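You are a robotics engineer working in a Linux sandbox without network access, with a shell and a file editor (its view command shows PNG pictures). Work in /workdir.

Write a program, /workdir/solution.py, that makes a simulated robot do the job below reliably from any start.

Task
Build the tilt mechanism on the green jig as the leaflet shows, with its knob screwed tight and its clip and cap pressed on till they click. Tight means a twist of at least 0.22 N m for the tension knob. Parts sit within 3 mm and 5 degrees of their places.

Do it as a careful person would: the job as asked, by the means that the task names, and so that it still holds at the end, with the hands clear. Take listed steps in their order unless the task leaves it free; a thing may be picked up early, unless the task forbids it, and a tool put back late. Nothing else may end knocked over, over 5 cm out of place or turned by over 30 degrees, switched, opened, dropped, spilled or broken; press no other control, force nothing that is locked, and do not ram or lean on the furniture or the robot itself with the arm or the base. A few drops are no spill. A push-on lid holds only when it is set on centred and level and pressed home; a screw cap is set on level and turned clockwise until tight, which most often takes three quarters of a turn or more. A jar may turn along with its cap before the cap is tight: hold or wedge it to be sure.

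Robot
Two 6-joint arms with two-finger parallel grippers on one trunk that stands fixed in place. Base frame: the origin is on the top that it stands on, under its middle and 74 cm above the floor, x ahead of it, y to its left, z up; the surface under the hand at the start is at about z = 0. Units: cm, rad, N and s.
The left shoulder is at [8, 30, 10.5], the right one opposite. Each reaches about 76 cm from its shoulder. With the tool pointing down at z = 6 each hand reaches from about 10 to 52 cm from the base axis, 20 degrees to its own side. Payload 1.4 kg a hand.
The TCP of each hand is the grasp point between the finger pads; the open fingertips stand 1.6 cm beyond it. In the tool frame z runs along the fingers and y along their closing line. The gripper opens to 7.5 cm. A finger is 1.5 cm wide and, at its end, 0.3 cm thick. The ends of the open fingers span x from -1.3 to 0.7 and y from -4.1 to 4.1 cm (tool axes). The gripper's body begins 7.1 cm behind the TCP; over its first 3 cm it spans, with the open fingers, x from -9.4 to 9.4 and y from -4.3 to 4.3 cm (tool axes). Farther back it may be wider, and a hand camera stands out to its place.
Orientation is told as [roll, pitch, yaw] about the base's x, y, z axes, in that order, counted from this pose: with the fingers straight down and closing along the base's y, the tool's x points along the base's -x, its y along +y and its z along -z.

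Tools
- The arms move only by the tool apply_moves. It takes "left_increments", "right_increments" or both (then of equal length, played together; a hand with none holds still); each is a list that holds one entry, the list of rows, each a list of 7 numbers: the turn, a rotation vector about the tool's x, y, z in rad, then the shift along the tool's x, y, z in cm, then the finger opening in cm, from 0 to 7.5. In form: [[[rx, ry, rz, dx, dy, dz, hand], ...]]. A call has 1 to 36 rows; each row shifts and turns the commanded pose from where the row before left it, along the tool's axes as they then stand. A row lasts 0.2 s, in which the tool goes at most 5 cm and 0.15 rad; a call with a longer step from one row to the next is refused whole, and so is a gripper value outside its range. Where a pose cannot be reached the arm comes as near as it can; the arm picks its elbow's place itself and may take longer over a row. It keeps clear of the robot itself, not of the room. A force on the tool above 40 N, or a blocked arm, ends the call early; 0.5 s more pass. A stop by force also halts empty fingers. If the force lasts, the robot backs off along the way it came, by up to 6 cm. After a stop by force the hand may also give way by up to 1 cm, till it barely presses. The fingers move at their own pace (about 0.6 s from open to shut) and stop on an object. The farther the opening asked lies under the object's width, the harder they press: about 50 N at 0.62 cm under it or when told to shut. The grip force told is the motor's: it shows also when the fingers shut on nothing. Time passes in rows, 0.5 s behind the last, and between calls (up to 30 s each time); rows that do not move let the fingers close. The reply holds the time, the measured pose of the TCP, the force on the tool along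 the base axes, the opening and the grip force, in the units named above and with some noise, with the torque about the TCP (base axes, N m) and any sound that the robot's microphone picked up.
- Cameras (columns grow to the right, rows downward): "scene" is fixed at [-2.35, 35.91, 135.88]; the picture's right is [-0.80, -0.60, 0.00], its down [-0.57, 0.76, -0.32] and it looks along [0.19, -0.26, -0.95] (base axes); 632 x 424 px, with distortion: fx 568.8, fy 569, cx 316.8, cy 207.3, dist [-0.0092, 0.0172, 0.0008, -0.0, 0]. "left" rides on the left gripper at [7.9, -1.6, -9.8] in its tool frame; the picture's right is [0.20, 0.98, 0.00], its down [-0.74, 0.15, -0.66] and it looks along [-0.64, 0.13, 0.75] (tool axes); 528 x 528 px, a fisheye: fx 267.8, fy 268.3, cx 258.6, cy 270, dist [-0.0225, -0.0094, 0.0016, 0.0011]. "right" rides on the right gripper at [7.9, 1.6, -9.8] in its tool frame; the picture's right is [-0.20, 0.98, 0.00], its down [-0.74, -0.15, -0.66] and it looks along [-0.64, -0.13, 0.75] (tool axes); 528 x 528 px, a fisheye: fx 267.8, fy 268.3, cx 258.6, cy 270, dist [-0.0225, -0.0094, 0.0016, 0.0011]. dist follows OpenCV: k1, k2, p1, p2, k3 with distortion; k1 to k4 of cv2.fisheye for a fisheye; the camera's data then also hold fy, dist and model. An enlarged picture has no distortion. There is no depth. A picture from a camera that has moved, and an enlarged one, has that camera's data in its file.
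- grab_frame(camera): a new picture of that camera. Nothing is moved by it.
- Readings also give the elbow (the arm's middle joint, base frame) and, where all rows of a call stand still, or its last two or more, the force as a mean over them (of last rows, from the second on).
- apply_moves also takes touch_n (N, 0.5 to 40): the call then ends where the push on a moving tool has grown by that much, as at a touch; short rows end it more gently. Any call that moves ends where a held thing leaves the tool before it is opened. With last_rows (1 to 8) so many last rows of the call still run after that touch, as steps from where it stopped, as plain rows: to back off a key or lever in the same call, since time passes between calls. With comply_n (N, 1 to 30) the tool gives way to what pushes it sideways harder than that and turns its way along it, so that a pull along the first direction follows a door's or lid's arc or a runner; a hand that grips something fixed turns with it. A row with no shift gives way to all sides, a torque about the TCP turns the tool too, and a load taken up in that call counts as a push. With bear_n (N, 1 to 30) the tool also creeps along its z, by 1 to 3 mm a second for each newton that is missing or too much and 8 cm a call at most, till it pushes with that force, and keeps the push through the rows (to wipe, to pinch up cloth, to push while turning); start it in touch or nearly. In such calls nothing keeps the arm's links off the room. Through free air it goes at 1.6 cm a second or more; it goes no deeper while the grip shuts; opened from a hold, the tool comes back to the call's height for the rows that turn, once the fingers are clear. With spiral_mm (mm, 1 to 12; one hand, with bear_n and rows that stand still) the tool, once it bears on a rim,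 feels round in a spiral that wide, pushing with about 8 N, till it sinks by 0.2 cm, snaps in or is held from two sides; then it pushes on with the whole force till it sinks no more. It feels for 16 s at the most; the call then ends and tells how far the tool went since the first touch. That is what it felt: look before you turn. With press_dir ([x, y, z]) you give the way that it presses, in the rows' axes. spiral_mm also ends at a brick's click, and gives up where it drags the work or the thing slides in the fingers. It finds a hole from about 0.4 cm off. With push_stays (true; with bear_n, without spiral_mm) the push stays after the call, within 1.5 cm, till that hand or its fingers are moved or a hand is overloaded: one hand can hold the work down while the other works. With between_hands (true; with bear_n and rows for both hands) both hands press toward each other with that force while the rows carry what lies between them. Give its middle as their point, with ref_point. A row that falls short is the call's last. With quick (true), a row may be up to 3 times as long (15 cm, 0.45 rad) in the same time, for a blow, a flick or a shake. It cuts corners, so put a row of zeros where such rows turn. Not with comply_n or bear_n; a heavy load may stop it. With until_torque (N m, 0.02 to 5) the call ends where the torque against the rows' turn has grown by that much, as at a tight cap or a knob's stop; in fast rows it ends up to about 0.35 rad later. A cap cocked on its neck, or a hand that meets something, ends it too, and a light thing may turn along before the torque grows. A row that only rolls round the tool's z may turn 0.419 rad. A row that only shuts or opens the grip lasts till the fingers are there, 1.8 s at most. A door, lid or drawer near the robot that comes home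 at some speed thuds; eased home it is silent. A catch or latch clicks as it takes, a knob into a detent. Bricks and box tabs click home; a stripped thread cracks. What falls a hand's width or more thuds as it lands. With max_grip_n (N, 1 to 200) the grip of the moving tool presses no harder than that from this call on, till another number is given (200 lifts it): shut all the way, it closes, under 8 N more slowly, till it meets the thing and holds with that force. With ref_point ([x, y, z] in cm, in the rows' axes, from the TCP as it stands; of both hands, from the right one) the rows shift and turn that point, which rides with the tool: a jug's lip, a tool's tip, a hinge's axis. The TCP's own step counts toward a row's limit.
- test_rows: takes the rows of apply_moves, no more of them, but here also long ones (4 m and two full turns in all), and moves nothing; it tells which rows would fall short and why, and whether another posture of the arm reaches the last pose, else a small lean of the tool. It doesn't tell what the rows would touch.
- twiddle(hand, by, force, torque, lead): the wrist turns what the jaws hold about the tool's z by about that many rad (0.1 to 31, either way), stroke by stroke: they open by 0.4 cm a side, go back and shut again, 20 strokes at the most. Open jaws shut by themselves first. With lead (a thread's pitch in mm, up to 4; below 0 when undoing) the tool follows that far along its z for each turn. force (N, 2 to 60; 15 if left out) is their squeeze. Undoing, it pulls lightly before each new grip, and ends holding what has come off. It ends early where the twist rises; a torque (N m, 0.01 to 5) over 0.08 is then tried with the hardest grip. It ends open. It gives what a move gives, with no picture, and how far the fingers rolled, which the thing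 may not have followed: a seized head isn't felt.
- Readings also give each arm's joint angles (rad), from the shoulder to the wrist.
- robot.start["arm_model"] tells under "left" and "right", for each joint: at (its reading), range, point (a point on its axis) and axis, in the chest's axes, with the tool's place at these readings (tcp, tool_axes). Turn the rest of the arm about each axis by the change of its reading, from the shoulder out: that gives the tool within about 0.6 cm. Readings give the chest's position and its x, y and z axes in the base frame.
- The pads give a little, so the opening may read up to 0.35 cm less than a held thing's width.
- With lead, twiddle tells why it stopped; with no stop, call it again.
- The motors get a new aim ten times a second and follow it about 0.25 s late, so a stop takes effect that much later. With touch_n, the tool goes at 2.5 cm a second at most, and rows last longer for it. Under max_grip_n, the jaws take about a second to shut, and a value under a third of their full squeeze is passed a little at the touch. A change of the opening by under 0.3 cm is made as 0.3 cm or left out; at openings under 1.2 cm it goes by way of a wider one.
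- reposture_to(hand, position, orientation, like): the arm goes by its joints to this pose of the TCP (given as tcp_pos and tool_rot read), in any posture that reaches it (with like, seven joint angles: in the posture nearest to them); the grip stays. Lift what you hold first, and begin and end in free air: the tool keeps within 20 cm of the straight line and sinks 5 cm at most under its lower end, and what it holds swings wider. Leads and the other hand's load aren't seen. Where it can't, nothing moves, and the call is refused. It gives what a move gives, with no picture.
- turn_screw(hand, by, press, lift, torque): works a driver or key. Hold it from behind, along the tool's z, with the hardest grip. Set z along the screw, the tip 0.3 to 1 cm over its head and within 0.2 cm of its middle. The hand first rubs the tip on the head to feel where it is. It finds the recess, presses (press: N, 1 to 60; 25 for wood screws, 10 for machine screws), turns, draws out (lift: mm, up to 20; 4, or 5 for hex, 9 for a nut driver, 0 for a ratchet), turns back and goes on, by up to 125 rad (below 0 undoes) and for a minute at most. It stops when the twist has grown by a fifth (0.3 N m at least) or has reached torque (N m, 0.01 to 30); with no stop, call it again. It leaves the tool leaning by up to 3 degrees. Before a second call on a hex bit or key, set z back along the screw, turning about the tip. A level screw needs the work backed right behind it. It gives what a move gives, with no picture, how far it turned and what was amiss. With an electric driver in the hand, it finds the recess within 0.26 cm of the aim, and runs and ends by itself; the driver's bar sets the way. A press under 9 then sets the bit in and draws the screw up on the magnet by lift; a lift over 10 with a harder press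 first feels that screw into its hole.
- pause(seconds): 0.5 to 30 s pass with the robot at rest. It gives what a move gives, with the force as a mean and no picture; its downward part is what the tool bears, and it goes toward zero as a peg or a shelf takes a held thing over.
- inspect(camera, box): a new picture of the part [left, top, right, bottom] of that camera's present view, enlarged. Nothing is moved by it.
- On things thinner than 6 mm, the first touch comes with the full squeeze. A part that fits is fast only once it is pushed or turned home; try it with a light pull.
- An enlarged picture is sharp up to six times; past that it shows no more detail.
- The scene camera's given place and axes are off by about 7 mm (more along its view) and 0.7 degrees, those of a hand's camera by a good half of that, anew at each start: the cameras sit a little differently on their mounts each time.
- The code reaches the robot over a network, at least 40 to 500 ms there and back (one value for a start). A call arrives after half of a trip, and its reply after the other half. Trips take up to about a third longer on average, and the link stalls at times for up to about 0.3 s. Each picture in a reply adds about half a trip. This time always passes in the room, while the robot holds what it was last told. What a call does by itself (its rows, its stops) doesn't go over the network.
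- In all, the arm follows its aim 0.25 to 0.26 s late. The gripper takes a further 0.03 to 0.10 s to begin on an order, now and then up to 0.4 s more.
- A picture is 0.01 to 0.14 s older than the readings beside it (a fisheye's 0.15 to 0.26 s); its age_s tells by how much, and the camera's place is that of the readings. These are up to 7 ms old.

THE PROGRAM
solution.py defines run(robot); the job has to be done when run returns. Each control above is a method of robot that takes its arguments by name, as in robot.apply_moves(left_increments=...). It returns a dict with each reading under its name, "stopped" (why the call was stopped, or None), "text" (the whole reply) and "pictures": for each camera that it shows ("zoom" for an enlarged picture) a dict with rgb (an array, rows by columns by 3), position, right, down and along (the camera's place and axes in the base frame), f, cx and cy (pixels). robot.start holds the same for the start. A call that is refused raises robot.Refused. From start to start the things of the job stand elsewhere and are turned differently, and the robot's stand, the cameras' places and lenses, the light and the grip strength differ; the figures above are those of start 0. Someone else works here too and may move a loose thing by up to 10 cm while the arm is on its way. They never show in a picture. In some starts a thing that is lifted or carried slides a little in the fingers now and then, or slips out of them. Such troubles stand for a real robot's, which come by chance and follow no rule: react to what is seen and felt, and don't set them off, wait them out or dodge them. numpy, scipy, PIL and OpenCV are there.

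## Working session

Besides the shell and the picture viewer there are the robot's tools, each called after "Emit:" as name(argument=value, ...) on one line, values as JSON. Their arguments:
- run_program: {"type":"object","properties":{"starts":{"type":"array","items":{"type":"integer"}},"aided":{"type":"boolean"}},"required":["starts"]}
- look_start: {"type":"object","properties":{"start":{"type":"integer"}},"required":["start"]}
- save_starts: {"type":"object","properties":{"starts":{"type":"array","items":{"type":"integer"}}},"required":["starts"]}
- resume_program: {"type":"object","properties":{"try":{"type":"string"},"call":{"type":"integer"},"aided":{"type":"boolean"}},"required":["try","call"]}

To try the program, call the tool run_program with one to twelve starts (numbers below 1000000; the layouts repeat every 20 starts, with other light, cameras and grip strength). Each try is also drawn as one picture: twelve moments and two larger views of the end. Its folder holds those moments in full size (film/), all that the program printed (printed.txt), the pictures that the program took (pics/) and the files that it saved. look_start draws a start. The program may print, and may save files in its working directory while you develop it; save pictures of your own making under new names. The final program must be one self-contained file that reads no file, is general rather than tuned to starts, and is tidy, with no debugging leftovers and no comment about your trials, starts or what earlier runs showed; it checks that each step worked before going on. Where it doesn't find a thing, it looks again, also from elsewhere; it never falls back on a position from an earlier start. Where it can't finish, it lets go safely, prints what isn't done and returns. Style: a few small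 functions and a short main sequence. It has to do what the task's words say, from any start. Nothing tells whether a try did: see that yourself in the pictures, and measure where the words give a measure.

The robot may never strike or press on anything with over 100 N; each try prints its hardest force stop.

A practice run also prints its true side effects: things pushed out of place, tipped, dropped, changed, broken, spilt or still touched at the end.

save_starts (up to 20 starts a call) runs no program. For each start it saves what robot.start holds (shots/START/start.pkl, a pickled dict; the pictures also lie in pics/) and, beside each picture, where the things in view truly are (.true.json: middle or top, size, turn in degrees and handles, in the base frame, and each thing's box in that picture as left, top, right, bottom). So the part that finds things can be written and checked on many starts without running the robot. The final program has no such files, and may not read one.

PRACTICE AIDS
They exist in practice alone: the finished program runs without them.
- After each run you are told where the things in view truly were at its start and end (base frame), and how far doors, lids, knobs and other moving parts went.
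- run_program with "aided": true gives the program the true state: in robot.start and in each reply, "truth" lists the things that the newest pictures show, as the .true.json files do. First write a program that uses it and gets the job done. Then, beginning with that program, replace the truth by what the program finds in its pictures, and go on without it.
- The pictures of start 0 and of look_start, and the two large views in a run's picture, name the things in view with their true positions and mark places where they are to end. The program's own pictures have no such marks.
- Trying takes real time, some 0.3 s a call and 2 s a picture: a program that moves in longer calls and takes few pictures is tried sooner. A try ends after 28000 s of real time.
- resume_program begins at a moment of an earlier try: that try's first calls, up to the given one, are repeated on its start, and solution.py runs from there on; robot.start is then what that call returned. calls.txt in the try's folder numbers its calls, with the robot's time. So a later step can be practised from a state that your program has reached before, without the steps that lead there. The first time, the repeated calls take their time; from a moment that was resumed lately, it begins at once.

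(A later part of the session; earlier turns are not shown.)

```bash
cd /workdir/src; cat d_arm.py e_find.py
```

```text
# ---------------------------------------------------------------- arms

FLAW_SPREAD = np.r_[[0.04] * 6, 1e-4, [7e-4] * 3, [2e-3] * 2, [0.007] * 3, [0.6] * 3, 0.002, 0.002, 0.02, 1.5, 1.5, 0.1]
VIEW_SPREAD = np.r_[[0.004] * 3, [0.1] * 3]
TOUCH = 12.0
SHORTFALL = re.compile(r"out of reach.*?row (\d+).*?short by ([\d.]+) cm and ([\d.]+) rad")


class Chain:
    """An arm's nominal kinematics in the base frame, for many postures at once."""

    def __init__(self, model, chest):
        used = np.any(model["axis"], axis=1)
        self.rest, self.limits = np.array(model["at"])[used], np.array(model["range"])[used]
        self.points = carry(chest, np.array(model["point"])[used])
        self.axes = np.array(model["axis"])[used] @ chest[:3, :3].T
        self.axes /= norm(self.axes, axis=1, keepdims=True)
        self.tool = chest @ pose(model["tcp"], squared(model["tool_axes"]))
        self.twists = np.zeros((6, 4, 4))
        for twist, point, axis in zip(self.twists, self.points, self.axes):
            twist[:3, :3], twist[:3, 3] = np.cross(np.eye(3), axis), np.cross(point, axis)

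    def links(self, joints):
        """The points on the joints' axes, these axes, and the tool's pose."""
        angles = (joints - self.rest)[..., None, None]
        turns = np.eye(4) + np.sin(angles) * self.twists + (1 - np.cos(angles)) * (self.twists @ self.twists)
        for joint in range(1, 6):
            turns[..., joint, :, :] = turns[..., joint - 1, :, :] @ turns[..., joint, :, :]
        points = (turns[..., :3, :3] @ self.points[..., None])[..., 0] + turns[..., :3, 3]
        return points, (turns[..., :3, :3] @ self.axes[..., None])[..., 0], turns[..., 5, :, :] @ self.tool

    def forward(self, joints):
        """The tool's pose, and for each joint how it turns and shifts the tool."""
        points, axes, tool = self.links(joints)
        return tool, np.concatenate([axes, np.cross(axes, tool[..., None, :3, 3] - points)], axis=-1)

    def solve(self, goals, joints, forward=None):
        """Joint angles for these poses, and how far they stay inside their limits (-1 if there are none)."""
        weights = np.r_[[20.0] * 3, [1.0] * 3]
        for _ in range(25):
            tool, rates = (forward or self.forward)(joints)
            miss, rates = gap(tool, goals) * weights, rates * weights
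            if np.abs(miss).max() < 1e-3:
                break
            step = np.linalg.solve(rates @ np.swapaxes(rates, -1, -2) + np.eye(6), rates @ miss[..., None])[..., 0]
            joints = joints + step / np.maximum(1, np.abs(step).max(axis=-1, keepdims=True) / 0.4)
        slack = np.minimum(joints - self.limits[:, 0], self.limits[:, 1] - joints).min(axis=-1)
        return joints, np.where(norm(miss, axis=-1) < 0.02, slack, -1.0)

    def seeds(self, goals):
        """Rough joint angles for these poses of the base frame."""
        wrist = carry(inv(self.tool), self.points[5])
        out = goals[..., :3, :3] @ wrist + goals[..., :3, 3] - self.points[0]
        bearing = np.arctan2(out[..., 1], out[..., 0])
        yaw = np.arctan2(-goals[..., 0, 1], goals[..., 1, 1])
        joints = np.broadcast_to(self.rest, bearing.shape + (6,)).copy()
        joints[..., 0] = bearing * self.axes[0, 2]
        joints[..., 5] = wrap(yaw - bearing) * self.axes[5, 2]
        return joints


class Arm:
    """One arm with its hand camera. What it sees of the jig and of its own fingers corrects its poses."""

    height_error = 0.4

    def __init__(self, robot, name):
        start = robot.start
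        self.robot, self.name, self.side = robot, name, 1 if name == "left" else -1
        self.chain = Chain(start["arm_model"][name], pose(start["chest position"], squared(start["chest axes"])))
        self.base, self.flaws, self.views, self.finger_fit = np.eye(4), np.zeros(24), [], None
        self.joints, self.grip, self.sounds, self.taboos = self.chain.rest, 7.5, [], []
        self.read(start)
        self.aim = self.reading
        self.given_mount = inv(self.reading) @ camera_pose(start["pictures"][name])

    def read(self, reply):
        axes = Rotation.from_euler("xyz", reply[self.name + "_tool_rot"]).as_matrix() @ DOWN
        self.reading = pose(reply[self.name + "_tcp_pos"], axes)
        self.joints = self.chain.solve(self.reading, np.delete(reply[self.name + "_joint angles"], 2))[0]
        self.width, self.force = reply[self.name + "_grip_width"], np.array(reply[self.name + "_ft_force"])
        self.torque = np.array(reply[self.name + "_wrist_torque"])
        self.sounds += [line for line in reply["text"].splitlines() if line.startswith("heard")]
        self.reply = reply

    def forward(self, joints, flaws=None):
        """The tool's true pose: the joints have offsets and sag, and the jig is not quite where it seemed."""
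        flaws = self.flaws if flaws is None else flaws
        sag = self.chain.forward(joints)[1][..., 5] * flaws[6:12]
        tool, rates = self.chain.forward(joints + flaws[:6] + sag)
        return nudged(self.base, flaws[18:]) @ tool, rates

    def mount(self, flaws=None):
        flaws = self.flaws if flaws is None else flaws
        return inv(nudged(np.eye(4), flaws[12:18])) @ self.given_mount

    @property
    def tool(self):
        return self.forward(self.joints)[0]

    def solve(self, goals, joints=None):
        return self.chain.solve(goals, self.chain.seeds(inv(self.base) @ goals) if joints is None else joints, self.forward)

    def elbow_room(self, joints):
        """How far the hand and its camera stay from the upper arm, and the forearm from the mast."""
        points, _, tools = self.chain.links(joints)
        shoulder, elbow, wrist = (points[..., joint, :] for joint in (1, 2, 4))
        upper = np.concatenate([np.linspace(shoulder - 6 * Z, shoulder, 3), np.linspace(shoulder, elbow, 8)])
        upper = ((upper - tools[..., :3, 3])[..., None, :] @ tools[..., :3, :3])[..., 0, :]
        return np.min([hand_shape(6.0, self.side).distance(upper).min(axis=0) - 4.0,
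                       camera_shape(self.side).distance(upper).min(axis=0) - 3.0,
                       norm(np.linspace(elbow, wrist, 8)[..., :2], axis=-1).min(axis=0) - 9], axis=0)

    def reach(self, goals, joints=None):
        """Like solve, with less slack near a straight elbow, near the robot's body and near poses that have failed."""
        joints, slack = self.solve(goals, joints)
        novelty = [norm(gap(taboo, goals) * [12, 12, 12, 1, 1, 1], axis=-1) / 50 for taboo in self.taboos]
        return joints, np.min([slack, joints[..., 2] - 0.33, self.elbow_room(joints) / 20, *novelty], axis=0)

    def calibrate(self):
        """Fits the flaws to all views of the jig and to the view of the fingers."""
        def misses(scaled):
            flaws, result = scaled * FLAW_SPREAD, [scaled]
            if self.views:
                joints, cameras = (np.array(column) for column in zip(*self.views))
                result.append((gap(self.forward(joints, flaws)[0], cameras @ inv(self.mount(flaws))) / VIEW_SPREAD).ravel())
            if self.finger_fit:
                weights = np.linalg.cholesky(inv(self.finger_fit.covariance + np.diag(VIEW_SPREAD / 10) ** 2)).T
                result.append(weights @ gap(nudged(np.eye(4), flaws[12:18]), self.finger_fit.pose))
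            return np.concatenate(result)
        self.flaws = least_squares(misses, self.flaws / FLAW_SPREAD, loss="soft_l1", f_scale=3.0, max_nfev=20).x * FLAW_SPREAD

    def look(self, point=None, radius=0.0):
        tool = self.tool
        hand = (hand_shape(round(self.width, 1), self.side), tool)
        return shoot(self.robot, self.name, tool @ self.mount(), point, radius, [hand])

    def rest(self, seconds=0.5):
        self.read(self.robot.pause(seconds=seconds))

    def row_to(self, aim):
        """The row that takes the commanded pose to aim, rounded as the robot takes it."""
        step = inv(self.aim) @ aim
        turn, shift = rotvec(step).round(3), step[:3, 3].round(2)
        self.aim = self.aim @ pose(shift, rot(turn))
        return [*turn.tolist(), *shift.tolist(), self.grip]

    def can_take(self, tools):
        """Asks the robot whether the arm can go through these poses; if not, it keeps away from them from now on."""
        aim, postures = self.aim, self.solve(np.array(tools))[0]
        postures = np.vstack([np.linspace(self.joints, postures[0], 16)[1:-1], postures])
        rows = [self.row_to(tool) for tool in self.chain.forward(postures)[0]]
        self.aim = aim
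        if "body" in self.robot.test_rows(**{self.name + "_increments": [rows]})["text"]:
            self.taboos += tools
            note("TABOO", self.name, tools[0][:3, 3])
            return False
        return True

    def play(self, aims, **options):
        """Leads the commanded pose through these nominal poses; tells whether the tool has followed it all the way."""
        rows, passed = [], [self.aim]
        for aim in aims:
            start, step = self.aim, gap(self.aim, aim)
            count = int(max(norm(step[:3]) / 0.145, norm(step[3:]) / 4.5)) + 1
            for row in range(count):
                rows.append(self.row_to(nudged(start, step * (row + 1) / count)))
                passed.append(self.aim)
        for first in range(0, len(rows), 36):
            self.read(self.robot.apply_moves(**{self.name + "_increments": [rows[first:first + 36]]}, **options))
            if not self.has_followed(passed[first:first + 37]):
                return False
        return True

    def has_followed(self, aims):
        """Whether the last call has led the tool through these poses. Notes where the commanded pose has got to."""
        short = SHORTFALL.search(self.reply["text"])
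        if self.reply["stopped"]:
            self.aim = self.reading
            return False
        if short:
            row, cm, rad = int(short[1]), float(short[2]), float(short[3])
            turn, shift = gap(aims[row], aims[row - 1]).reshape(2, 3)
            self.aim = nudged(aims[row], np.r_[unit(turn) * min(rad, norm(turn)), unit(shift) * min(cm, norm(shift))])
            self.rest()
            self.taboos.append(self.tool)
            return False
        self.aim = aims[-1]
        return np.abs(gap(self.aim, self.reading) * [20, 20, 20, 1, 1, 1]).max() < 3.0

    def swing(self, postures, pace=3.0):
        """Goes through these postures, straight in the joints."""
        aims, here = [], self.chain.solve(self.aim, self.joints)[0]
        for posture in postures:
            probe = self.chain.forward(np.linspace(here, posture, 13))[0]
            steps = gap(probe[:-1], probe[1:])
            count = 12 * max(norm(steps[:, :3], axis=1).max() / 0.11, norm(steps[:, 3:], axis=1).max() / pace)
            aims += list(self.chain.forward(np.linspace(here, posture, int(count) + 2)[1:])[0])
            here = posture
        return self.play(aims)

    def trace(self, tools, **options):
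        """Leads the tool through these true poses, one to a row."""
        return self.play(self.chain.forward(self.solve(tools, np.tile(self.joints, (len(tools), 1)))[0])[0], **options)

    def error(self, goal):
        """The step from the pose that is read now to the one that would be read at the goal."""
        return gap(self.reading, self.chain.forward(self.solve(goal, self.joints)[0])[0])

    def move(self, step, pace=1.5, **options):
        count = int(max(norm(step[3:]) / pace, norm(step[:3]) / 0.08)) + 1
        return self.play([nudged(self.aim, step * row / count) for row in range(1, count + 1)], **options)

    def glide(self, goal, pace=1.5, **options):
        """Goes straight to the goal, leaving behind whatever the arm pressed with."""
        return self.move(self.error(goal) + gap(self.aim, self.reading), pace, **options)

    def settle(self, goal, within=0.1, weights=np.ones(3), pace=1.5):
        """Glides to the goal and makes up for the joints' friction, in half steps since they stick and slip."""
        free = norm(self.error(goal)[3:]) < 0.4 or self.glide(goal, pace)
        for _ in range(7):
            error = self.error(goal)
            if self.force[2] > TOUCH:
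                error[5] = max(error[5], 0)
            if not free or norm(error * np.r_[4, 4, 4, weights]) < within:
                break
            free = self.move(0.55 * error)
        return free

    def fingers(self, opening, **options):
        self.grip = float(np.clip(opening, 0, 7.5))
        return self.play([self.aim], **options)


# ---------------------------------------------------------------- searching the table

CELLS = 3
CORNER = np.array([-5.0, -68.0])
CHART = np.dstack([*np.mgrid[0:79 * CELLS, 0:136 * CELLS] / CELLS + CORNER[:, None, None], np.zeros((79 * CELLS, 136 * CELLS))])
IN_REACH = (np.hypot(CHART[..., 0] - 8, np.abs(CHART[..., 1]) - 30) < 58) & (np.abs(CHART[..., 1]) < 60)
LOOSE = np.array([0.3, 0.3, 0.3, 2.0, 2.0, 2.0])
HUES = np.array([[1 / 3, 1 / 3, 1 / 3], [1, -1, 0], [0, 1, -1]], np.float32)


def paint(canvas, outlines):
    """Fills the convex hulls of these lists of (row, column) points."""
    for points in outlines:
        hull = cv2.convexHull(np.clip(16 * points[:, ::-1], -1e6, 1e6).astype(np.int32))
        cv2.fillConvexPoly(canvas, hull, 1, shift=4)
    return canvas


def chart(picture, base, height, known):
    """The table as a map at this height: its colours, and where nothing known is in the way."""
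    points, eye = carry(base, CHART + height * Z), picture.pose[:3, 3]
    pixels = picture.pixels(points).reshape(*CHART.shape[:2], 2)
    seen = picture.shows(pixels) & ((points - eye) @ picture.pose[:3, 2] > 0)
    corners = [carry(inv(base) @ place, hull) for shape, place in known + picture.blockers for hull in shape.hulls]
    eye = carry(inv(base), eye)
    shadows = [eye + (hull - eye) * (eye[2] - height) / np.maximum(eye[2] - hull[:, 2:], 0.5) for hull in corners]
    covered = paint(np.zeros(seen.shape, np.uint8), [(shadow[:, :2] - CORNER) * CELLS for shadow in shadows])
    seen &= cv2.dilate(covered, np.ones((3, 3))) == 0
    return sample(picture.tone, pixels) @ HUES.T, seen


def table_colour(colours, seen):
    warm = seen & (colours[..., 1] + colours[..., 2] > 0.15)
    return np.median(colours[warm], axis=0) if warm.any() else np.zeros(3)


def blank_out(picture, before, base):
    """Paints in the table's colour all that looks as it did in an earlier picture of the same fixed camera."""
    change = cv2.GaussianBlur(picture.tone - before.tone, (0, 0), 0.8)
    change = norm(change - np.median(change, axis=(0, 1)), axis=2)
    picture.tone[change < max(0.1, 4 * np.median(change))] = inv(HUES) @ table_colour(*chart(picture, base, 0.0, []))


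def likeness(colours, colour):
    """How much each of these colours is like that one, from 0 to 1."""
    spread = np.r_[colour[3], [0.42 * norm(colour[1:3])] * 2]
    return np.exp(-(((colours - colour[:3]) / spread) ** 2).sum(axis=-1) / 2).astype(np.float32)


def summed(image, area):
    return cv2.filter2D(image, -1, area, borderType=cv2.BORDER_CONSTANT)


def guesses(thing, rest, picture, base, known, count=4):
    """The likeliest poses of a thing that lies as in rest, by its colour and its footprint, as (score, pose), best first."""
    middle = carry(rest, thing.middle)
    rest = shifted(rest, middle * (-1, -1, 0))
    colours, seen = chart(picture, base, middle[2], known)
    like, seen = likeness(colours - table_colour(colours, seen), thing.colour) * seen, seen.astype(np.float32)
    half = int((thing.size + 1.5) * CELLS)
    yaws = np.arange(48) * np.pi / 24 if thing.symmetry == 1 or rest[2, 2] < 0.9 else [0.0]
    scores = []
    for yaw in yaws:
        inside = paint(np.zeros((2 * half + 1,) * 2, np.float32),
                       [carry(flat(yaw=yaw) @ rest, hull)[:, :2] * CELLS + half for hull in thing.patch.hulls])
        around = cv2.dilate(inside, np.ones((9, 9))) - cv2.dilate(inside, np.ones((3, 3)))
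        means = [summed(like, area) / np.maximum(summed(seen, area), least * area.sum())
                 for area, least in ((inside, 0.7), (around, 0.3))]
        scores.append(means[0] - 2 * means[1])
    best, which, found = np.max(scores, axis=0) * IN_REACH, np.argmax(scores, axis=0), []
    while len(found) < count and best.max() > max([0.1] + [0.5 * score for score, _ in found]):
        cell = np.unravel_index(np.argmax(best), best.shape)
        found.append((best[cell], base @ flat(CHART[cell], yaws[which[cell]]) @ rest))
        best[norm(CHART - CHART[cell], axis=2) < 1.5 + thing.size / 2] = 0
    return found


def close_ups(camera, thing, guess, reach):
    """New pictures of a thing: an enlarged one, after a whole one if that doesn't show it all."""
    zoom = camera.look(carry(guess, thing.middle), thing.size + reach + 0.5)
    return [zoom] if zoom.shows(zoom.pixels(carry(guess, thing.patch.skin))).mean() > 0.9 else [camera.look(), zoom]


def examine(camera, thing, guess, known):
    """Fits a thing near a rough guess, which may have it the wrong way round."""
    pictures = close_ups(camera, thing, guess, 2.5)
    starts = (guess, guess @ pivoted(thing.middle, np.pi * Z)) if thing.symmetry == 1 else (guess,)
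    turns = {1: (-0.08, 0.08), 2: np.arange(1, 12) * np.pi / 12, 8: (-0.26, 0.26), ROUND: ()}[thing.symmetry]
    spread = thing.spread(guess, 1.5 if thing is JIG else camera.height_error)
    fit = max((locate(thing.shape, pictures, start, spread, 2.5, yawed(start, turns), known) for start in starts), key=merit)
    note("examine", thing.name, getattr(camera, "name"), fit.share, fit.count, fit.pose[:3, 3], np.degrees(heading(fit.pose)), judge(thing, fit.pose))
    show(pictures[-1], (thing.shape, fit.pose))
    return fit


def attitudes(part):
    """For each way that a fallen part may lean, its poses at all yaws, with its middle at the origin."""
    rests, hinge = part.falls.rests, part.falls.hinge
    angles = np.arange(0, max(rests) + 0.1, np.pi / 10) if part.symmetry > 2 else np.add.outer(rests, (-0.4, 0, 0.4)).ravel()
    angles = np.r_[angles, -0.3, 0, 0.3] if part is CLIP else angles
    pitches = (0,) if part.symmetry > 2 or part is PIN else (0, -0.2, 0.2)
    yaws = np.arange(0, 2 * np.pi, np.pi / (12 if part.size < 4 else 24))
    return [[pose(axes=rot(yaw * Z) @ rot(pitch * np.cross(hinge, Z)) @ rot(angle * hinge)) @ pose(-part.middle) for yaw in yaws]
            for angle in angles for pitch in pitches]


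def settled(part, fit, pictures, known, obstacles, height_error):
    """Has a loosely fitted part rest on the table, unless the pictures show that it leans on something."""
    middle = carry(fit.pose, part.middle)
    ray, rest, resting = unit(middle - pictures[0].pose[:3, 3]), part.laid(fit.pose), Fit(fit.pose)
    rest = shifted(rest, (carry(rest, part.middle) - middle)[2] * (ray / min(ray[2], -0.3) - Z))
    if obstacles.distance(carry(rest, part.shape.skin) + 0.3 * Z).min() > -0.2:
        resting = refine(part.shape, pictures, rest, part.spread(rest, height_error), (0.4, 0.3, 0.2, 0.1, 0.06, 0.05), known)
    steps = np.outer(np.linspace(-1.5, 1.5, 61), ray)
    room = obstacles.distance(carry(fit.pose, part.shape.skin) + steps[:, None]).min(axis=1)
    best = np.argmin(np.abs(room) + 0.25 * norm(steps, axis=1))
    leaning = shifted(fit.pose, steps[best])
    propped = (carry(leaning, part.shape.skin)[:, 2].min() > 0.6
               or clearance([leaning], [(part.shape, np.eye(4))], obstacles)[0] < 0.6)
    if propped and abs(room[best]) < 0.6 and merit(resting) < 0.75 * merit(fit):
        return Fit(leaning, fit.share, fit.count)
    return Fit(resting.pose, max(resting.share, 0.9 * fit.share), resting.count) if merit(resting) > 0.5 * merit(fit) else resting


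def examine_fallen(camera, part, guess, known, obstacles, seen_before):
    """Fits a part that may lie anyhow in the direction of the guess, on the table or on other things."""
    reach = 1.2 + part.size / 8
    pictures = close_ups(camera, part, guess, reach + 0.5)
    sight_line = np.linspace(pictures[0].pose[:3, 3], carry(guess, part.middle), 400)
    ray = unit(sight_line[-1] - sight_line[0])
    point = sight_line[np.argmax(np.r_[obstacles.distance(sight_line[1:]) < 0, True])]
    reaches, grain = np.geomspace(np.clip(part.size / 6, 0.4, 1.0), 0.05, 7), np.clip(30 / part.size, 4, 14)

    def fits_from(poses, keep):
        starts = slide(part.shape, pictures[0], poses, reach, grain, known, keep)
        return [refine(part.shape, pictures, start, LOOSE, reaches, known) for start in starts]

    others = [fit for poses in attitudes(part) for fit in fits_from(
        [shifted(attitude, point - back * ray) for back in (0, 2.5) for attitude in poses], 1 + (part.symmetry > 2))]
    same = fits_from([shifted(guess, back * ray) for back in (0, -1, 1)], 3)
    same, other = (max((settled(part, fit, pictures, known, obstacles, camera.height_error) for fit in sorted(fits, key=merit)[-6:]),
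                       key=merit, default=Fit(guess)) for fits in (same, others))
    fit = other if merit(other) > (1.12 if seen_before else 1) * merit(same) else same
    if part.falls.reversible and fit.pose[2, 2] < 0:
        fit.pose = fit.pose @ part.flip
    note("fallen", part.name, camera.name, fit.share, fit.count, part.disorder(fit.pose), judge(part, fit.pose, np.eye(4)), "est tilt", np.degrees(np.arccos(np.clip(fit.pose[2, 2], -1, 1))))
    show(pictures[-1], (part.shape, fit.pose))
    return fit


def cartons(picture, base, known):
    """Large patches of cardboard, as upright shapes in the base frame."""
    colours, seen = chart(picture, base, 0.0, known)
    colours -= table_colour(colours, seen)
    brown = (seen & (colours[..., 1] + colours[..., 2] > 0.1)).astype(np.uint8)
    count, labels, sizes, _ = cv2.connectedComponentsWithStats(cv2.morphologyEx(brown, cv2.MORPH_OPEN, np.ones((3, 3))))
    boxes = Shape()
    for label in range(1, count):
        points = CHART[labels == label]
        if sizes[label, cv2.CC_STAT_AREA] > 50 * CELLS ** 2 and points[:, 0].max() > CHART[-3, 0, 0]:
            outline = points[ConvexHull(points[:, :2]).vertices]
            boxes.solid(np.vstack([outline, outline + 10 * Z]))
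    return boxes
```

```bash
cd /workdir/src; cat f_plan.py g_cell.py
```

```text
# ---------------------------------------------------------------- planning

RAISE = 2.5
HOPELESS = 40
DETOURS = ((0, 0), (0.11, 0), (0.22, 0), (0.33, 0), (0.44, 0), (0, 0.35), (0.22, 0.35))


def backed(tools, by=6.5):
    """These tool poses drawn back along the fingers."""
    return tools @ pose(-by * Z)


def hand_shapes(arm, width):
    return [(hand_shape(round(min(width, 7.5), 1), arm.side), np.eye(4)), (camera_shape(arm.side), np.eye(4))]


def clearance(tools, movers, obstacles):
    """For each tool pose, the least distance of the shapes that ride with the tool from the obstacles' edges."""
    result = np.empty(len(tools))
    for index, tool in enumerate(tools):
        near = carry(inv(tool), obstacles.skin[norm(obstacles.skin - tool[:3, 3], axis=1) < 22])
        result[index] = min(shape.distance(carry(inv(place), near)).min(initial=9.0) for shape, place in movers)
    return result


def intrusion(tools, movers, obstacles):
    """For each tool pose, how far the hand's corners dig into the obstacles or the table; its body keeps a margin."""
    corners = np.vstack([hull for shape, _ in movers for hull in shape.hulls])
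    placed = corners @ np.swapaxes(tools[:, :3, :3], 1, 2) + tools[:, None, :3, 3]
    return np.maximum(0, np.where(corners[:, 2] < -2, 0.6, 0) - obstacles.distance(placed)).max(axis=1, initial=0)


def strain(arm, tools, lift, width, obstacles):
    """How awkward these tool poses are, also shifted by lift and drawn back; infinite where they can't be taken."""
    movers, cost = hand_shapes(arm, width), np.full(len(tools), np.inf)
    lean = np.arccos(np.clip(-tools[:, 2, 2], -1, 1))
    good = np.flatnonzero(lean < 1.2)
    good = good[intrusion(tools[good], movers, obstacles) < 0.3]
    if len(good):
        joints, slack = arm.reach(tools[good])
        good, joints, slack = good[slack > 0.05], joints[slack > 0.05], slack[slack > 0.05]
    if len(good):
        tools, lean = tools[good], lean[good]
        stations = np.array([tools, shifted(tools, lift), backed(tools, 3.0), backed(tools)])
        slacks = arm.reach(stations[1:], np.array([joints] * 3))[1]
        slack = np.minimum(slack, slacks[:2].min(axis=0))
        room = np.min([clearance(poses, movers, obstacles) for poses in stations], axis=0)
        cost[good] = (np.where(slack > 0.05, 10 * np.maximum(0, 0.2 - np.clip(slacks[2], -0.1, slack)), np.inf)
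                      + 0.15 * joints[:, 5] ** 2 + lean / 2 + 4 * np.maximum(0, lean - 0.5)
                      + 1.5 * np.maximum(0, 1.0 - room) + 40 * np.maximum(0, 0.1 - room)
                      + 40 * intrusion(tools, movers, obstacles))
    return cost


def withdrawn(arm, tool):
    """The tool's pose drawn back along the fingers, less far where the arm's reach ends."""
    tools = np.array([backed(tool, by) for by in (6.5, 5.0, 4.0, 3.0)])
    return tools[np.argmax(np.r_[arm.reach(tools[:-1])[1] > 0.04, True])]


class Plan:
    """Which arm takes a part and how, where it brings it, and how the part tips as the fingers close."""

    def __init__(self, cost=np.inf, arm=None, hold=None, grasp=None, goal=None):
        self.cost, self.arm, self.hold, self.grasp, self.goal = cost, arm, hold, grasp, goal
        self.tilt, self.seats = np.eye(4), False

    def tool_on(self, place):
        return place @ self.tilt @ self.grasp


def lift_off(part, place, obstacles):
    """The step that gets the part out of its seat, or up and clear of what it lies among."""
    if part.has_entered(place):
        return (part.misfit(place)[1] - part.mouth - 1.3) * part.way
    lifts = np.outer(np.arange(RAISE, 13), Z)
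    room = clearance([shifted(place, lift) for lift in lifts], [(part.shape, np.eye(4))], obstacles)
    return lifts[np.argmax(room > 0.4) if part.disorder(place) == 2 else 0]


def play_at(part, place):
    """By how much the fingers open wider than the part."""
    return 1.4 if part.disorder(place) == 2 else 2.0


def survey_grasps(ways, place, lift, play, obstacles):
    """For each arm and hold, the strain of each grasp on a part at this place; ways tells which grasps to try."""
    tables = {}
    for (arm, hold), wanted in ways.items():
        wanted = np.broadcast_to(wanted, hold.grasps.shape[:2])
        tables[arm, hold] = np.full(wanted.shape, np.inf)
        tables[arm, hold][wanted] = strain(arm, place @ hold.grasps[wanted], lift, hold.width + play, obstacles) + hold.cost / 2
    return tables


def best_plan(part, taking, leaving, goal):
    """The easiest grasp that serves both for taking the part and for leaving it at goal."""
    best = Plan()
    for (arm, hold), costs in taking.items():
        for turn in range(part.symmetry):
            total = costs + np.roll(leaving[arm, hold], -turn * ROUND // part.symmetry, axis=0)
            index = np.unravel_index(np.argmin(total), total.shape)
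            if total[index] < best.cost:
                best = Plan(total[index], arm, hold, hold.grasps[index], goal @ flat(yaw=2 * np.pi * turn / part.symmetry))
    return best


def free_spots(part, angle, obstacles):
    """Poses on the table before and beside the jig, tipped by this angle, where the part has room around it."""
    yaws = np.arange(8) * np.pi / 4 if angle else np.arange(-2, 3) * np.pi / 4 + heading(part.seat) if part.symmetry == 1 else [0]
    tipped = part.tipped(angle)
    tipped = shifted(tipped, carry(tipped, part.middle) * (-1, -1, 0)) if angle else tipped
    spots = np.array([flat((x, y, 0), yaw) @ tipped for x in np.arange(-22, 3, 4) for y in np.arange(-24, 25, 4) for yaw in yaws])
    room = clearance(spots, [(part.shape, np.eye(4))], Shape().add(obstacles, np.eye(4)).add(LEVER.shape, LEVER.seat))
    return spots[np.argsort(-np.minimum(room, 5) + norm(spots[:, :3, 3] + 12 * X, axis=1) / 50)[:min(32, (room > 2).sum())]]


def release_angles(part, start):
    """How the part may be tipped when it is put down on the way: it stands up from a small tilt by itself."""
    if part.disorder(start) == 0:
        return () if part.lying else (0,)
    if part.lying or len(part.falls.rests) == 1:
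        return part.falls.rests
    return (0, 0.4, SIDE, 1.7) if part.symmetry > 2 else (0, 0.4, -0.4, SIDE, -SIDE)


def plan_from(arms, part, start, obstacles, due):
    """The easiest way to bring the part from start to its seat if it is due, or else to a spot from which that is easy."""
    holds = part.holds + (part.falls.holds if part.disorder(start) else [])
    ways = {(arm, hold): hold.allowed for arm in arms for hold in holds}
    taking = survey_grasps(ways, start, lift_off(part, start, obstacles), play_at(part, start), obstacles)
    seating = survey_grasps(ways, part.seat, part.before(1.3), 0.8, obstacles)
    seating = {(arm, hold): costs + 25 * hold.cost ** 2 for (arm, hold), costs in seating.items()}
    best = best_plan(part, taking, seating, part.seat) if due else Plan()
    best.cost, best.seats = best.cost + 7 * part.disorder(start) * (not part.has_entered(start)), True
    least = min(costs.min() for costs in taking.values())
    usable = {(arm, hold): hold.allowed & (costs < HOPELESS).any(axis=0) for (arm, hold), costs in taking.items()}
    for angle in release_angles(part, start) if best.cost > 4.0 else ():
        for spot in free_spots(part, angle, obstacles):
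            rest = part.laid(spot)
            detour = 1.5 + 7 * part.disorder(rest)
            if best.cost < max(4.5, least + detour + 2.5 + part.disorder(start)) or least > HOPELESS:
                break
            plan = best_plan(part, taking, survey_grasps(usable, spot, RAISE * Z, 1.0, obstacles), spot)
            if plan.cost + detour < best.cost:
                onward = survey_grasps(ways, rest, RAISE * Z, 2.0, obstacles)
                plan.cost += detour + min(best_plan(part, onward, seating, part.seat).cost, righting(part, rest, onward))
                best = min(best, plan, key=lambda one: one.cost)
    return best


def righting(part, rest, taking):
    """The strain of taking a part that lies on its side so that it can be stood up."""
    if part.lying or not part.disorder(rest):
        return np.inf
    return 5 + min(costs[:, np.abs(hold.leans) < 1.1].min() for (_, hold), costs in taking.items())


def plan_carry(arms, part, start, obstacles, due):
    """A plan, or None. At the end of the reach the hand may come in aslant, so that the lever rolls into its grip."""
    tilts = [np.eye(4), part.flip] if part.falls.reversible and start[2, 2] < 0.5 else [np.eye(4)]
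    if part is LEVER:
        tilts += [shifted(pivoted(part.holds[0].point, roll * X), 1.3 * abs(roll) * Z) for roll in (0.15, -0.15, 0.3, -0.3)]
    for _ in range(8):
        best = Plan()
        for tilt in tilts:
            plan = plan_from(arms, part, start @ tilt, obstacles, due)
            plan.tilt = tilt
            best = min(best, plan, key=lambda one: one.cost)
            if best.cost < 7 or (part is LEVER and best.cost < HOPELESS):
                break
        if best.cost > HOPELESS:
            break
        ends = ((best.tool_on(start), lift_off(part, start, obstacles)),
                (best.goal @ best.grasp, part.before(1.3) if best.seats else RAISE * Z))
        ways = ([withdrawn(best.arm, tool), backed(tool, 2.0), tool, shifted(tool, lift)] for tool, lift in ends)
        if all(best.arm.can_take(tools) for tools in ways):
            return best
    return None


def raised(arm, joints, rise, stretch):
    """This posture with the upper arm raised and, if it is folded, the elbow opened."""
    stretch *= joints[2] > 1.5
    return np.clip(joints + (0, -rise, -stretch, stretch, 0, 0), *(arm.chain.limits + (0.05, -0.05)).T)


def route(arm, goal, load, obstacles):
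    """Postures that lead to the goal over all obstacles, rising no more than that takes."""
    end, slack = arm.solve(goal)
    if slack < 0:
        arm.taboos.append(goal)
        raise Trouble(f"the {arm.name} arm can't reach its goal")
    movers = hand_shapes(arm, arm.width) + load
    best = (-np.inf, [end])
    for first, second in sorted(itertools.product(range(len(DETOURS)), repeat=2), key=sum):
        postures = [raised(arm, arm.joints, *DETOURS[first]), raised(arm, end, *DETOURS[second]), end]
        joints = np.vstack([np.linspace(a, b, 2 + int(np.abs(b - a).max() / 0.06))
                            for a, b in zip([arm.joints] + postures, postures)])
        tools = arm.forward(joints)[0]
        height = np.min([(tools @ place @ np.c_[shape.skin, np.ones(len(shape.skin))].T)[:, 2].min(axis=1)
                         for shape, place in movers], axis=0)
        room = np.min([clearance(tools, movers, obstacles), height - 2.0, arm.elbow_room(joints) + 0.6], axis=0)
        away = [norm(gap(ending, tools) * [8, 8, 8, 1, 1, 1], axis=1) for ending in tools[[0, -1]]]
        needed = np.minimum(2.0, np.minimum(room[0] + 0.25 * away[0], room[-1] + 0.25 * away[1]) - 0.3)
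        best = max(best, ((room - needed).min(), postures), key=lambda option: option[0])
        if best[0] > 0:
            break
    return best[1]


# ---------------------------------------------------------------- the work cell

SURE = 0.75
EMPTY = 0.3
LEAST_SHARE = {JIG: 0.4, STOP: 0.55, LEVER: 0.45, HOUSING: 0.45, PIN: 0.45, CLIP: 0.25, CUP: 0.55, SPRING: 0.45, DISC: 0.6,
               KNOB: 0.38, CAP: 0.4}
SEARCH_ORDER = [CLIP, SPRING, CAP, PIN, HOUSING, KNOB, LEVER, CUP, DISC, STOP]


class SceneCamera:
    name, height_error = "scene", 0.15

    def __init__(self, robot):
        self.robot, self.pose = robot, camera_pose(robot.start["pictures"]["scene"])

    def look(self, point=None, radius=0.0):
        return shoot(self.robot, self.name, self.pose, point, radius)


class Cell:
    """The arms, the scene camera, the part in hand, and where everything else is believed to be."""

    def __init__(self, robot):
        self.arms, self.scene = [Arm(robot, "left"), Arm(robot, "right")], SceneCamera(robot)
        self.base, self.places, self.fixtures = np.eye(4), {}, {ROBOT: np.eye(4)}
        self.fallen, self.hunches, self.decoys, self.built = set(), [], [], {}
        self.before = self.load = None

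    def take_origin(self, jig):
        """From now on, tells all poses in the jig's frame."""
        self.base = inv(flat(jig[:3, 3] * (1, 1, 0), heading(jig)))
        self.places, self.fixtures = {JIG: np.eye(4)}, {ROBOT: self.base}
        self.scene.pose = self.base @ self.scene.pose
        for arm in self.arms:
            arm.base = self.base

    def remember(self, thing, place):
        self.places[thing] = place
        if thing is PIN and not PIN.disorder(place):
            self.fixtures[REST] = place

    def doubt(self, thing):
        """Forgets where the thing was believed to be, and is wary of finding it just there again."""
        self.decoys.append(self.places.pop(thing))

    def shapes(self, but=None):
        return [(thing.shape, place) for thing, place in self.places.items() if thing is not but]

    def obstacles(self, but=None):
        """The table and all that is known to be on it, as one shape."""
        world = Shape()
        world.solids.append(np.array([[0, 0, 1.0, 0]]))
        for shape, place in self.shapes(but) + list(self.fixtures.items()):
            world.add(shape, place)
        return world

    def travel(self, arm, goal):
        """Moves the other arm out of the way and this one to the goal."""
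        for other in self.arms:
            if other is not arm:
                self.park(other)
        self.swing(arm, goal)

    def visit(self, arm, goal):
        """Takes the open hand to a place to look from; tells whether it got there."""
        if arm.grip < 7.5:
            arm.fingers(7.5)
        try:
            self.travel(arm, goal)
        except Trouble:
            return False
        arm.rest()
        return True

    def swing(self, arm, goal):
        load = [(self.load.part.shape, self.load.held)] if self.load and self.load.arm is arm else []
        for _ in range(2):
            free = arm.swing(route(arm, goal, load, self.obstacles()))
            if load and arm.width < EMPTY:
                raise Trouble(f"the {self.load.part.name} has slipped out of the fingers")
            if free:
                return
        arm.taboos.append(goal)
        raise Trouble(f"the {arm.name} arm is held up on its way")

    def park(self, arm):
        goal = arm.base @ hand_pose((8, 52 * arm.side, 17), 1.45 * arm.side, 0.2)
        if norm(gap(arm.tool, goal)[3:]) > 6:
            self.swing(arm, goal)


def view_of(cell, arm, point):
    """A tool pose from which the hand camera looks down on this point, or None."""
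    out = point - carry(arm.base, arm.chain.points[0])
    for height, lean in itertools.product((30, 26, 22), (0.2, 0.35, 0.05, 0.5, -0.1, 0.65)):
        axes = hand_pose(Z, np.arctan2(out[1], out[0]), lean)[:3, :3]
        ray = axes @ (-0.25, 0, 0.97)
        tool = pose(point + ray * height / ray[2] - axes @ arm.given_mount[:3, 3], axes)
        room = min(clearance([tool], hand_shapes(arm, 7.5), cell.obstacles())[0], tool[2, 3] - 10)
        if room > 4 and arm.reach(tool)[1] > 0.08 and arm.can_take([tool]):
            return tool
    return None


def lookouts(cell):
    """Yields cameras that overlook the table: the scene camera, then the hands' cameras from place to place."""
    for arm in cell.arms:
        cell.park(arm)
    arm.rest()
    yield cell.scene
    for arm in cell.arms:
        for x, y in ((22, 48), (46, 42), (28, 26), (48, 20), (38, 2), (18, 8)):
            tool = view_of(cell, arm, carry(cell.base, (x, y * arm.side, 0)))
            if tool is not None and cell.visit(arm, tool):
                yield arm


def take_stock(cell, part):
    """Keeps a picture of everything but this part, so that it stands out if it falls."""
    cell.before = picture = next(lookouts(cell)).look()
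    for hull in part.shape.hulls if part in cell.places else ():
        paint(picture.tone, [picture.pixels(carry(cell.places[part], hull))[:, ::-1]])


def search(cell, camera, thing, near=None):
    """Looks closely near a pose and at the likely places in the camera's view; the thing's pose, or None.

    A find that is weak, or that has misled before, is only noted as a hunch.
    """
    fallen = thing in cell.fallen
    known = masks = cell.shapes(thing) + [item for item in cell.fixtures.items() if item[0] is not REST]

    def fit_near(guess):
        if fallen and (thing.disorder(guess) or not thing.lying):
            fit = examine_fallen(camera, thing, guess, known, cell.obstacles(thing), guess is near)
        else:
            fit = examine(camera, thing, guess, known)
        return fit if fit.count > 15 else Fit(guess)

    best, least = Fit(None) if near is None else fit_near(near), LEAST_SHARE[thing]
    if best.share > (least if fallen else SURE):
        return best.pose
    picture = camera.look()
    if fallen and camera is cell.scene:
        blank_out(picture, cell.before, cell.base)
        masks, least = [], 0.8 * least
        dump_scene(picture)
    rest = thing.tipped(thing.falls.rests[0]) if fallen else pose(thing.lying * Z)
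    for score, guess in guesses(thing, rest, picture, cell.base, masks):
        if near is not None and norm(carry(guess, thing.middle) - carry(near, thing.middle)) > 14:
            continue
        note("guess", thing.name, float(score), guess[:3, 3])
        fit = fit_near(guess)
        if score * fit.share > 0.4 * least and all(norm(gap(decoy, fit.pose)[3:]) > 0.4 for decoy in cell.decoys):
            best = max(best, fit, key=lambda one: one.share)
        elif fit.share > least:
            cell.hunches.append((score * fit.share, thing, fit.pose))
        if best.share > (least if fallen else SURE):
            break
    expected = near is not None and norm(gap(near, best.pose)[3:]) < 1.5
    return best.pose if best.share > least * (0.75 if expected else 1) else None


def spot(cell, things, camera):
    """Searches this camera's view for the things that have no place yet; tells whether all have one now."""
    for thing in things:
        place = None if thing in cell.places else search(cell, camera, thing)
        if place is not None:
            cell.remember(thing, place)
    return all(thing in cell.places for thing in things)


def find(cell, things, cameras):
    """Searches with one camera after another until all these things have a place; the best hunches are the last resort."""
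    cell.hunches = []
    if not all(thing in cell.places for thing in things) and not any(spot(cell, things, camera) for camera in cameras):
        for _, thing, place in sorted(cell.hunches, key=lambda hunch: -hunch[0]):
            if thing not in cell.places:
                note("HUNCH", thing.name, place[:3, 3])
                cell.remember(thing, place)


def survey(cell):
    """Finds the jig, what stands behind it and the parts, as far as the scene camera shows them."""
    find(cell, [JIG], (cell.scene for _ in lookouts(cell)))
    if JIG not in cell.places:
        raise Trouble("the green jig is nowhere to be seen")
    cell.take_origin(cell.places[JIG])
    judge.base = cell.base
    fit = locate(JIG.shape, [cell.scene.look(np.zeros(3), 18)], np.eye(4), [0.012] * 3 + [1.5] * 3, 2.0)
    note("scene jig", fit.share, gap(np.eye(4), fit.pose))
    if fit.share > LEAST_SHARE[JIG]:
        cell.scene.pose = inv(fit.pose) @ cell.scene.pose
    picture = cell.scene.look()
    fit = locate(LEAFLET, [picture], pose(24 * X), [0.01, 0.01, 0.1, 15, 15, 0.5], 16,
                 yawed(pose(24 * X), (-0.12, -0.08, -0.04, 0.04, 0.08, 0.12)))
    note("leaflet", fit.share, fit.pose[:3, 3])
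    if fit.share > 0.35:
        cell.fixtures[LEAFLET] = fit.pose
    cell.fixtures[cartons(picture, cell.base, cell.shapes() + list(cell.fixtures.items()))] = cell.base
    spot(cell, SEARCH_ORDER, cell.scene)


def study_fingers(arm):
    """Finds how the hand camera sits, from pictures of the fingers."""
    for opening in (2.0, 4.0, 6.0):
        arm.fingers(opening)
        arm.rest()
        pictures = [Picture(picture.data, arm.given_mount) for picture in (arm.look(arm.tool[:3, 3], 4.5), arm.look())]
        fit = locate(hand_shape(round(arm.width, 2), arm.side), pictures, np.eye(4), [0.007] * 3 + [0.8] * 3, 1.6)
        note("fingers", arm.name, fit.share, gap(np.eye(4), fit.pose), arm.width)
        arm.finger_fit = max(fit, arm.finger_fit or fit, key=lambda one: one.share)
    arm.calibrate()


def viewpoints(cell, arm, count):
    """Tool poses from which the jig is seen, as unlike each other as the arm allows."""
    bearing = np.arctan2(*-carry(arm.base, arm.chain.points[0])[1::-1])
    tools = []
    for yaw, lean, roll, height in itertools.product((0, -0.5, 0.5, -1.0, 1.0), (0.35, 0.1, 0.55), (0, -0.3, 0.3), (24, 28)):
        axes = hand_pose(Z, bearing + yaw, lean)[:3, :3] @ rot(X * roll)
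        ray = axes @ (-0.36, 0, 0.93)
        tools.append(pose(ray * height / ray[2] - axes @ arm.given_mount[:3, 3], axes))
    tools = np.array(tools)
    joints, slack = arm.reach(tools)
    good = (slack > 0.08) & (tools[:, 2, 3] > 13) & (clearance(tools, hand_shapes(arm, 7.5), cell.obstacles()) > 4.5)
    if not good.any():
        raise Trouble(f"the {arm.name} hand can't get over the jig")
    tools, joints, chosen = tools[good], joints[good], [0]
    while len(chosen) < count:
        chosen.append(np.argmax(norm(joints[:, None] - joints[chosen], axis=2).min(axis=1)))
    return tools[chosen]


def study_jig(cell, arm):
    """Calibrates the arm on several views of the jig."""
    for tool in viewpoints(cell, arm, 12):
        if arm.reach(tool)[1] < 0.03 or not cell.visit(arm, tool):
            continue
        picture = arm.look()
        reach = 6.0 if len(arm.views) < 3 else 3.0
        fit = locate(JIG.shape, [picture], np.eye(4), [0.1] * 3 + [3.0] * 3, reach, yawed(np.eye(4), (-0.07, 0.07)))
        note("view", arm.name, fit.share, gap(np.eye(4), fit.pose))
        if fit.share > 0.6:
            arm.views.append((arm.joints, inv(fit.pose) @ picture.pose))
            arm.calibrate()
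        if len(arm.views) == 7:
            break
    if len(arm.views) < 4:
        raise Trouble(f"the {arm.name} camera doesn't see the jig")
```

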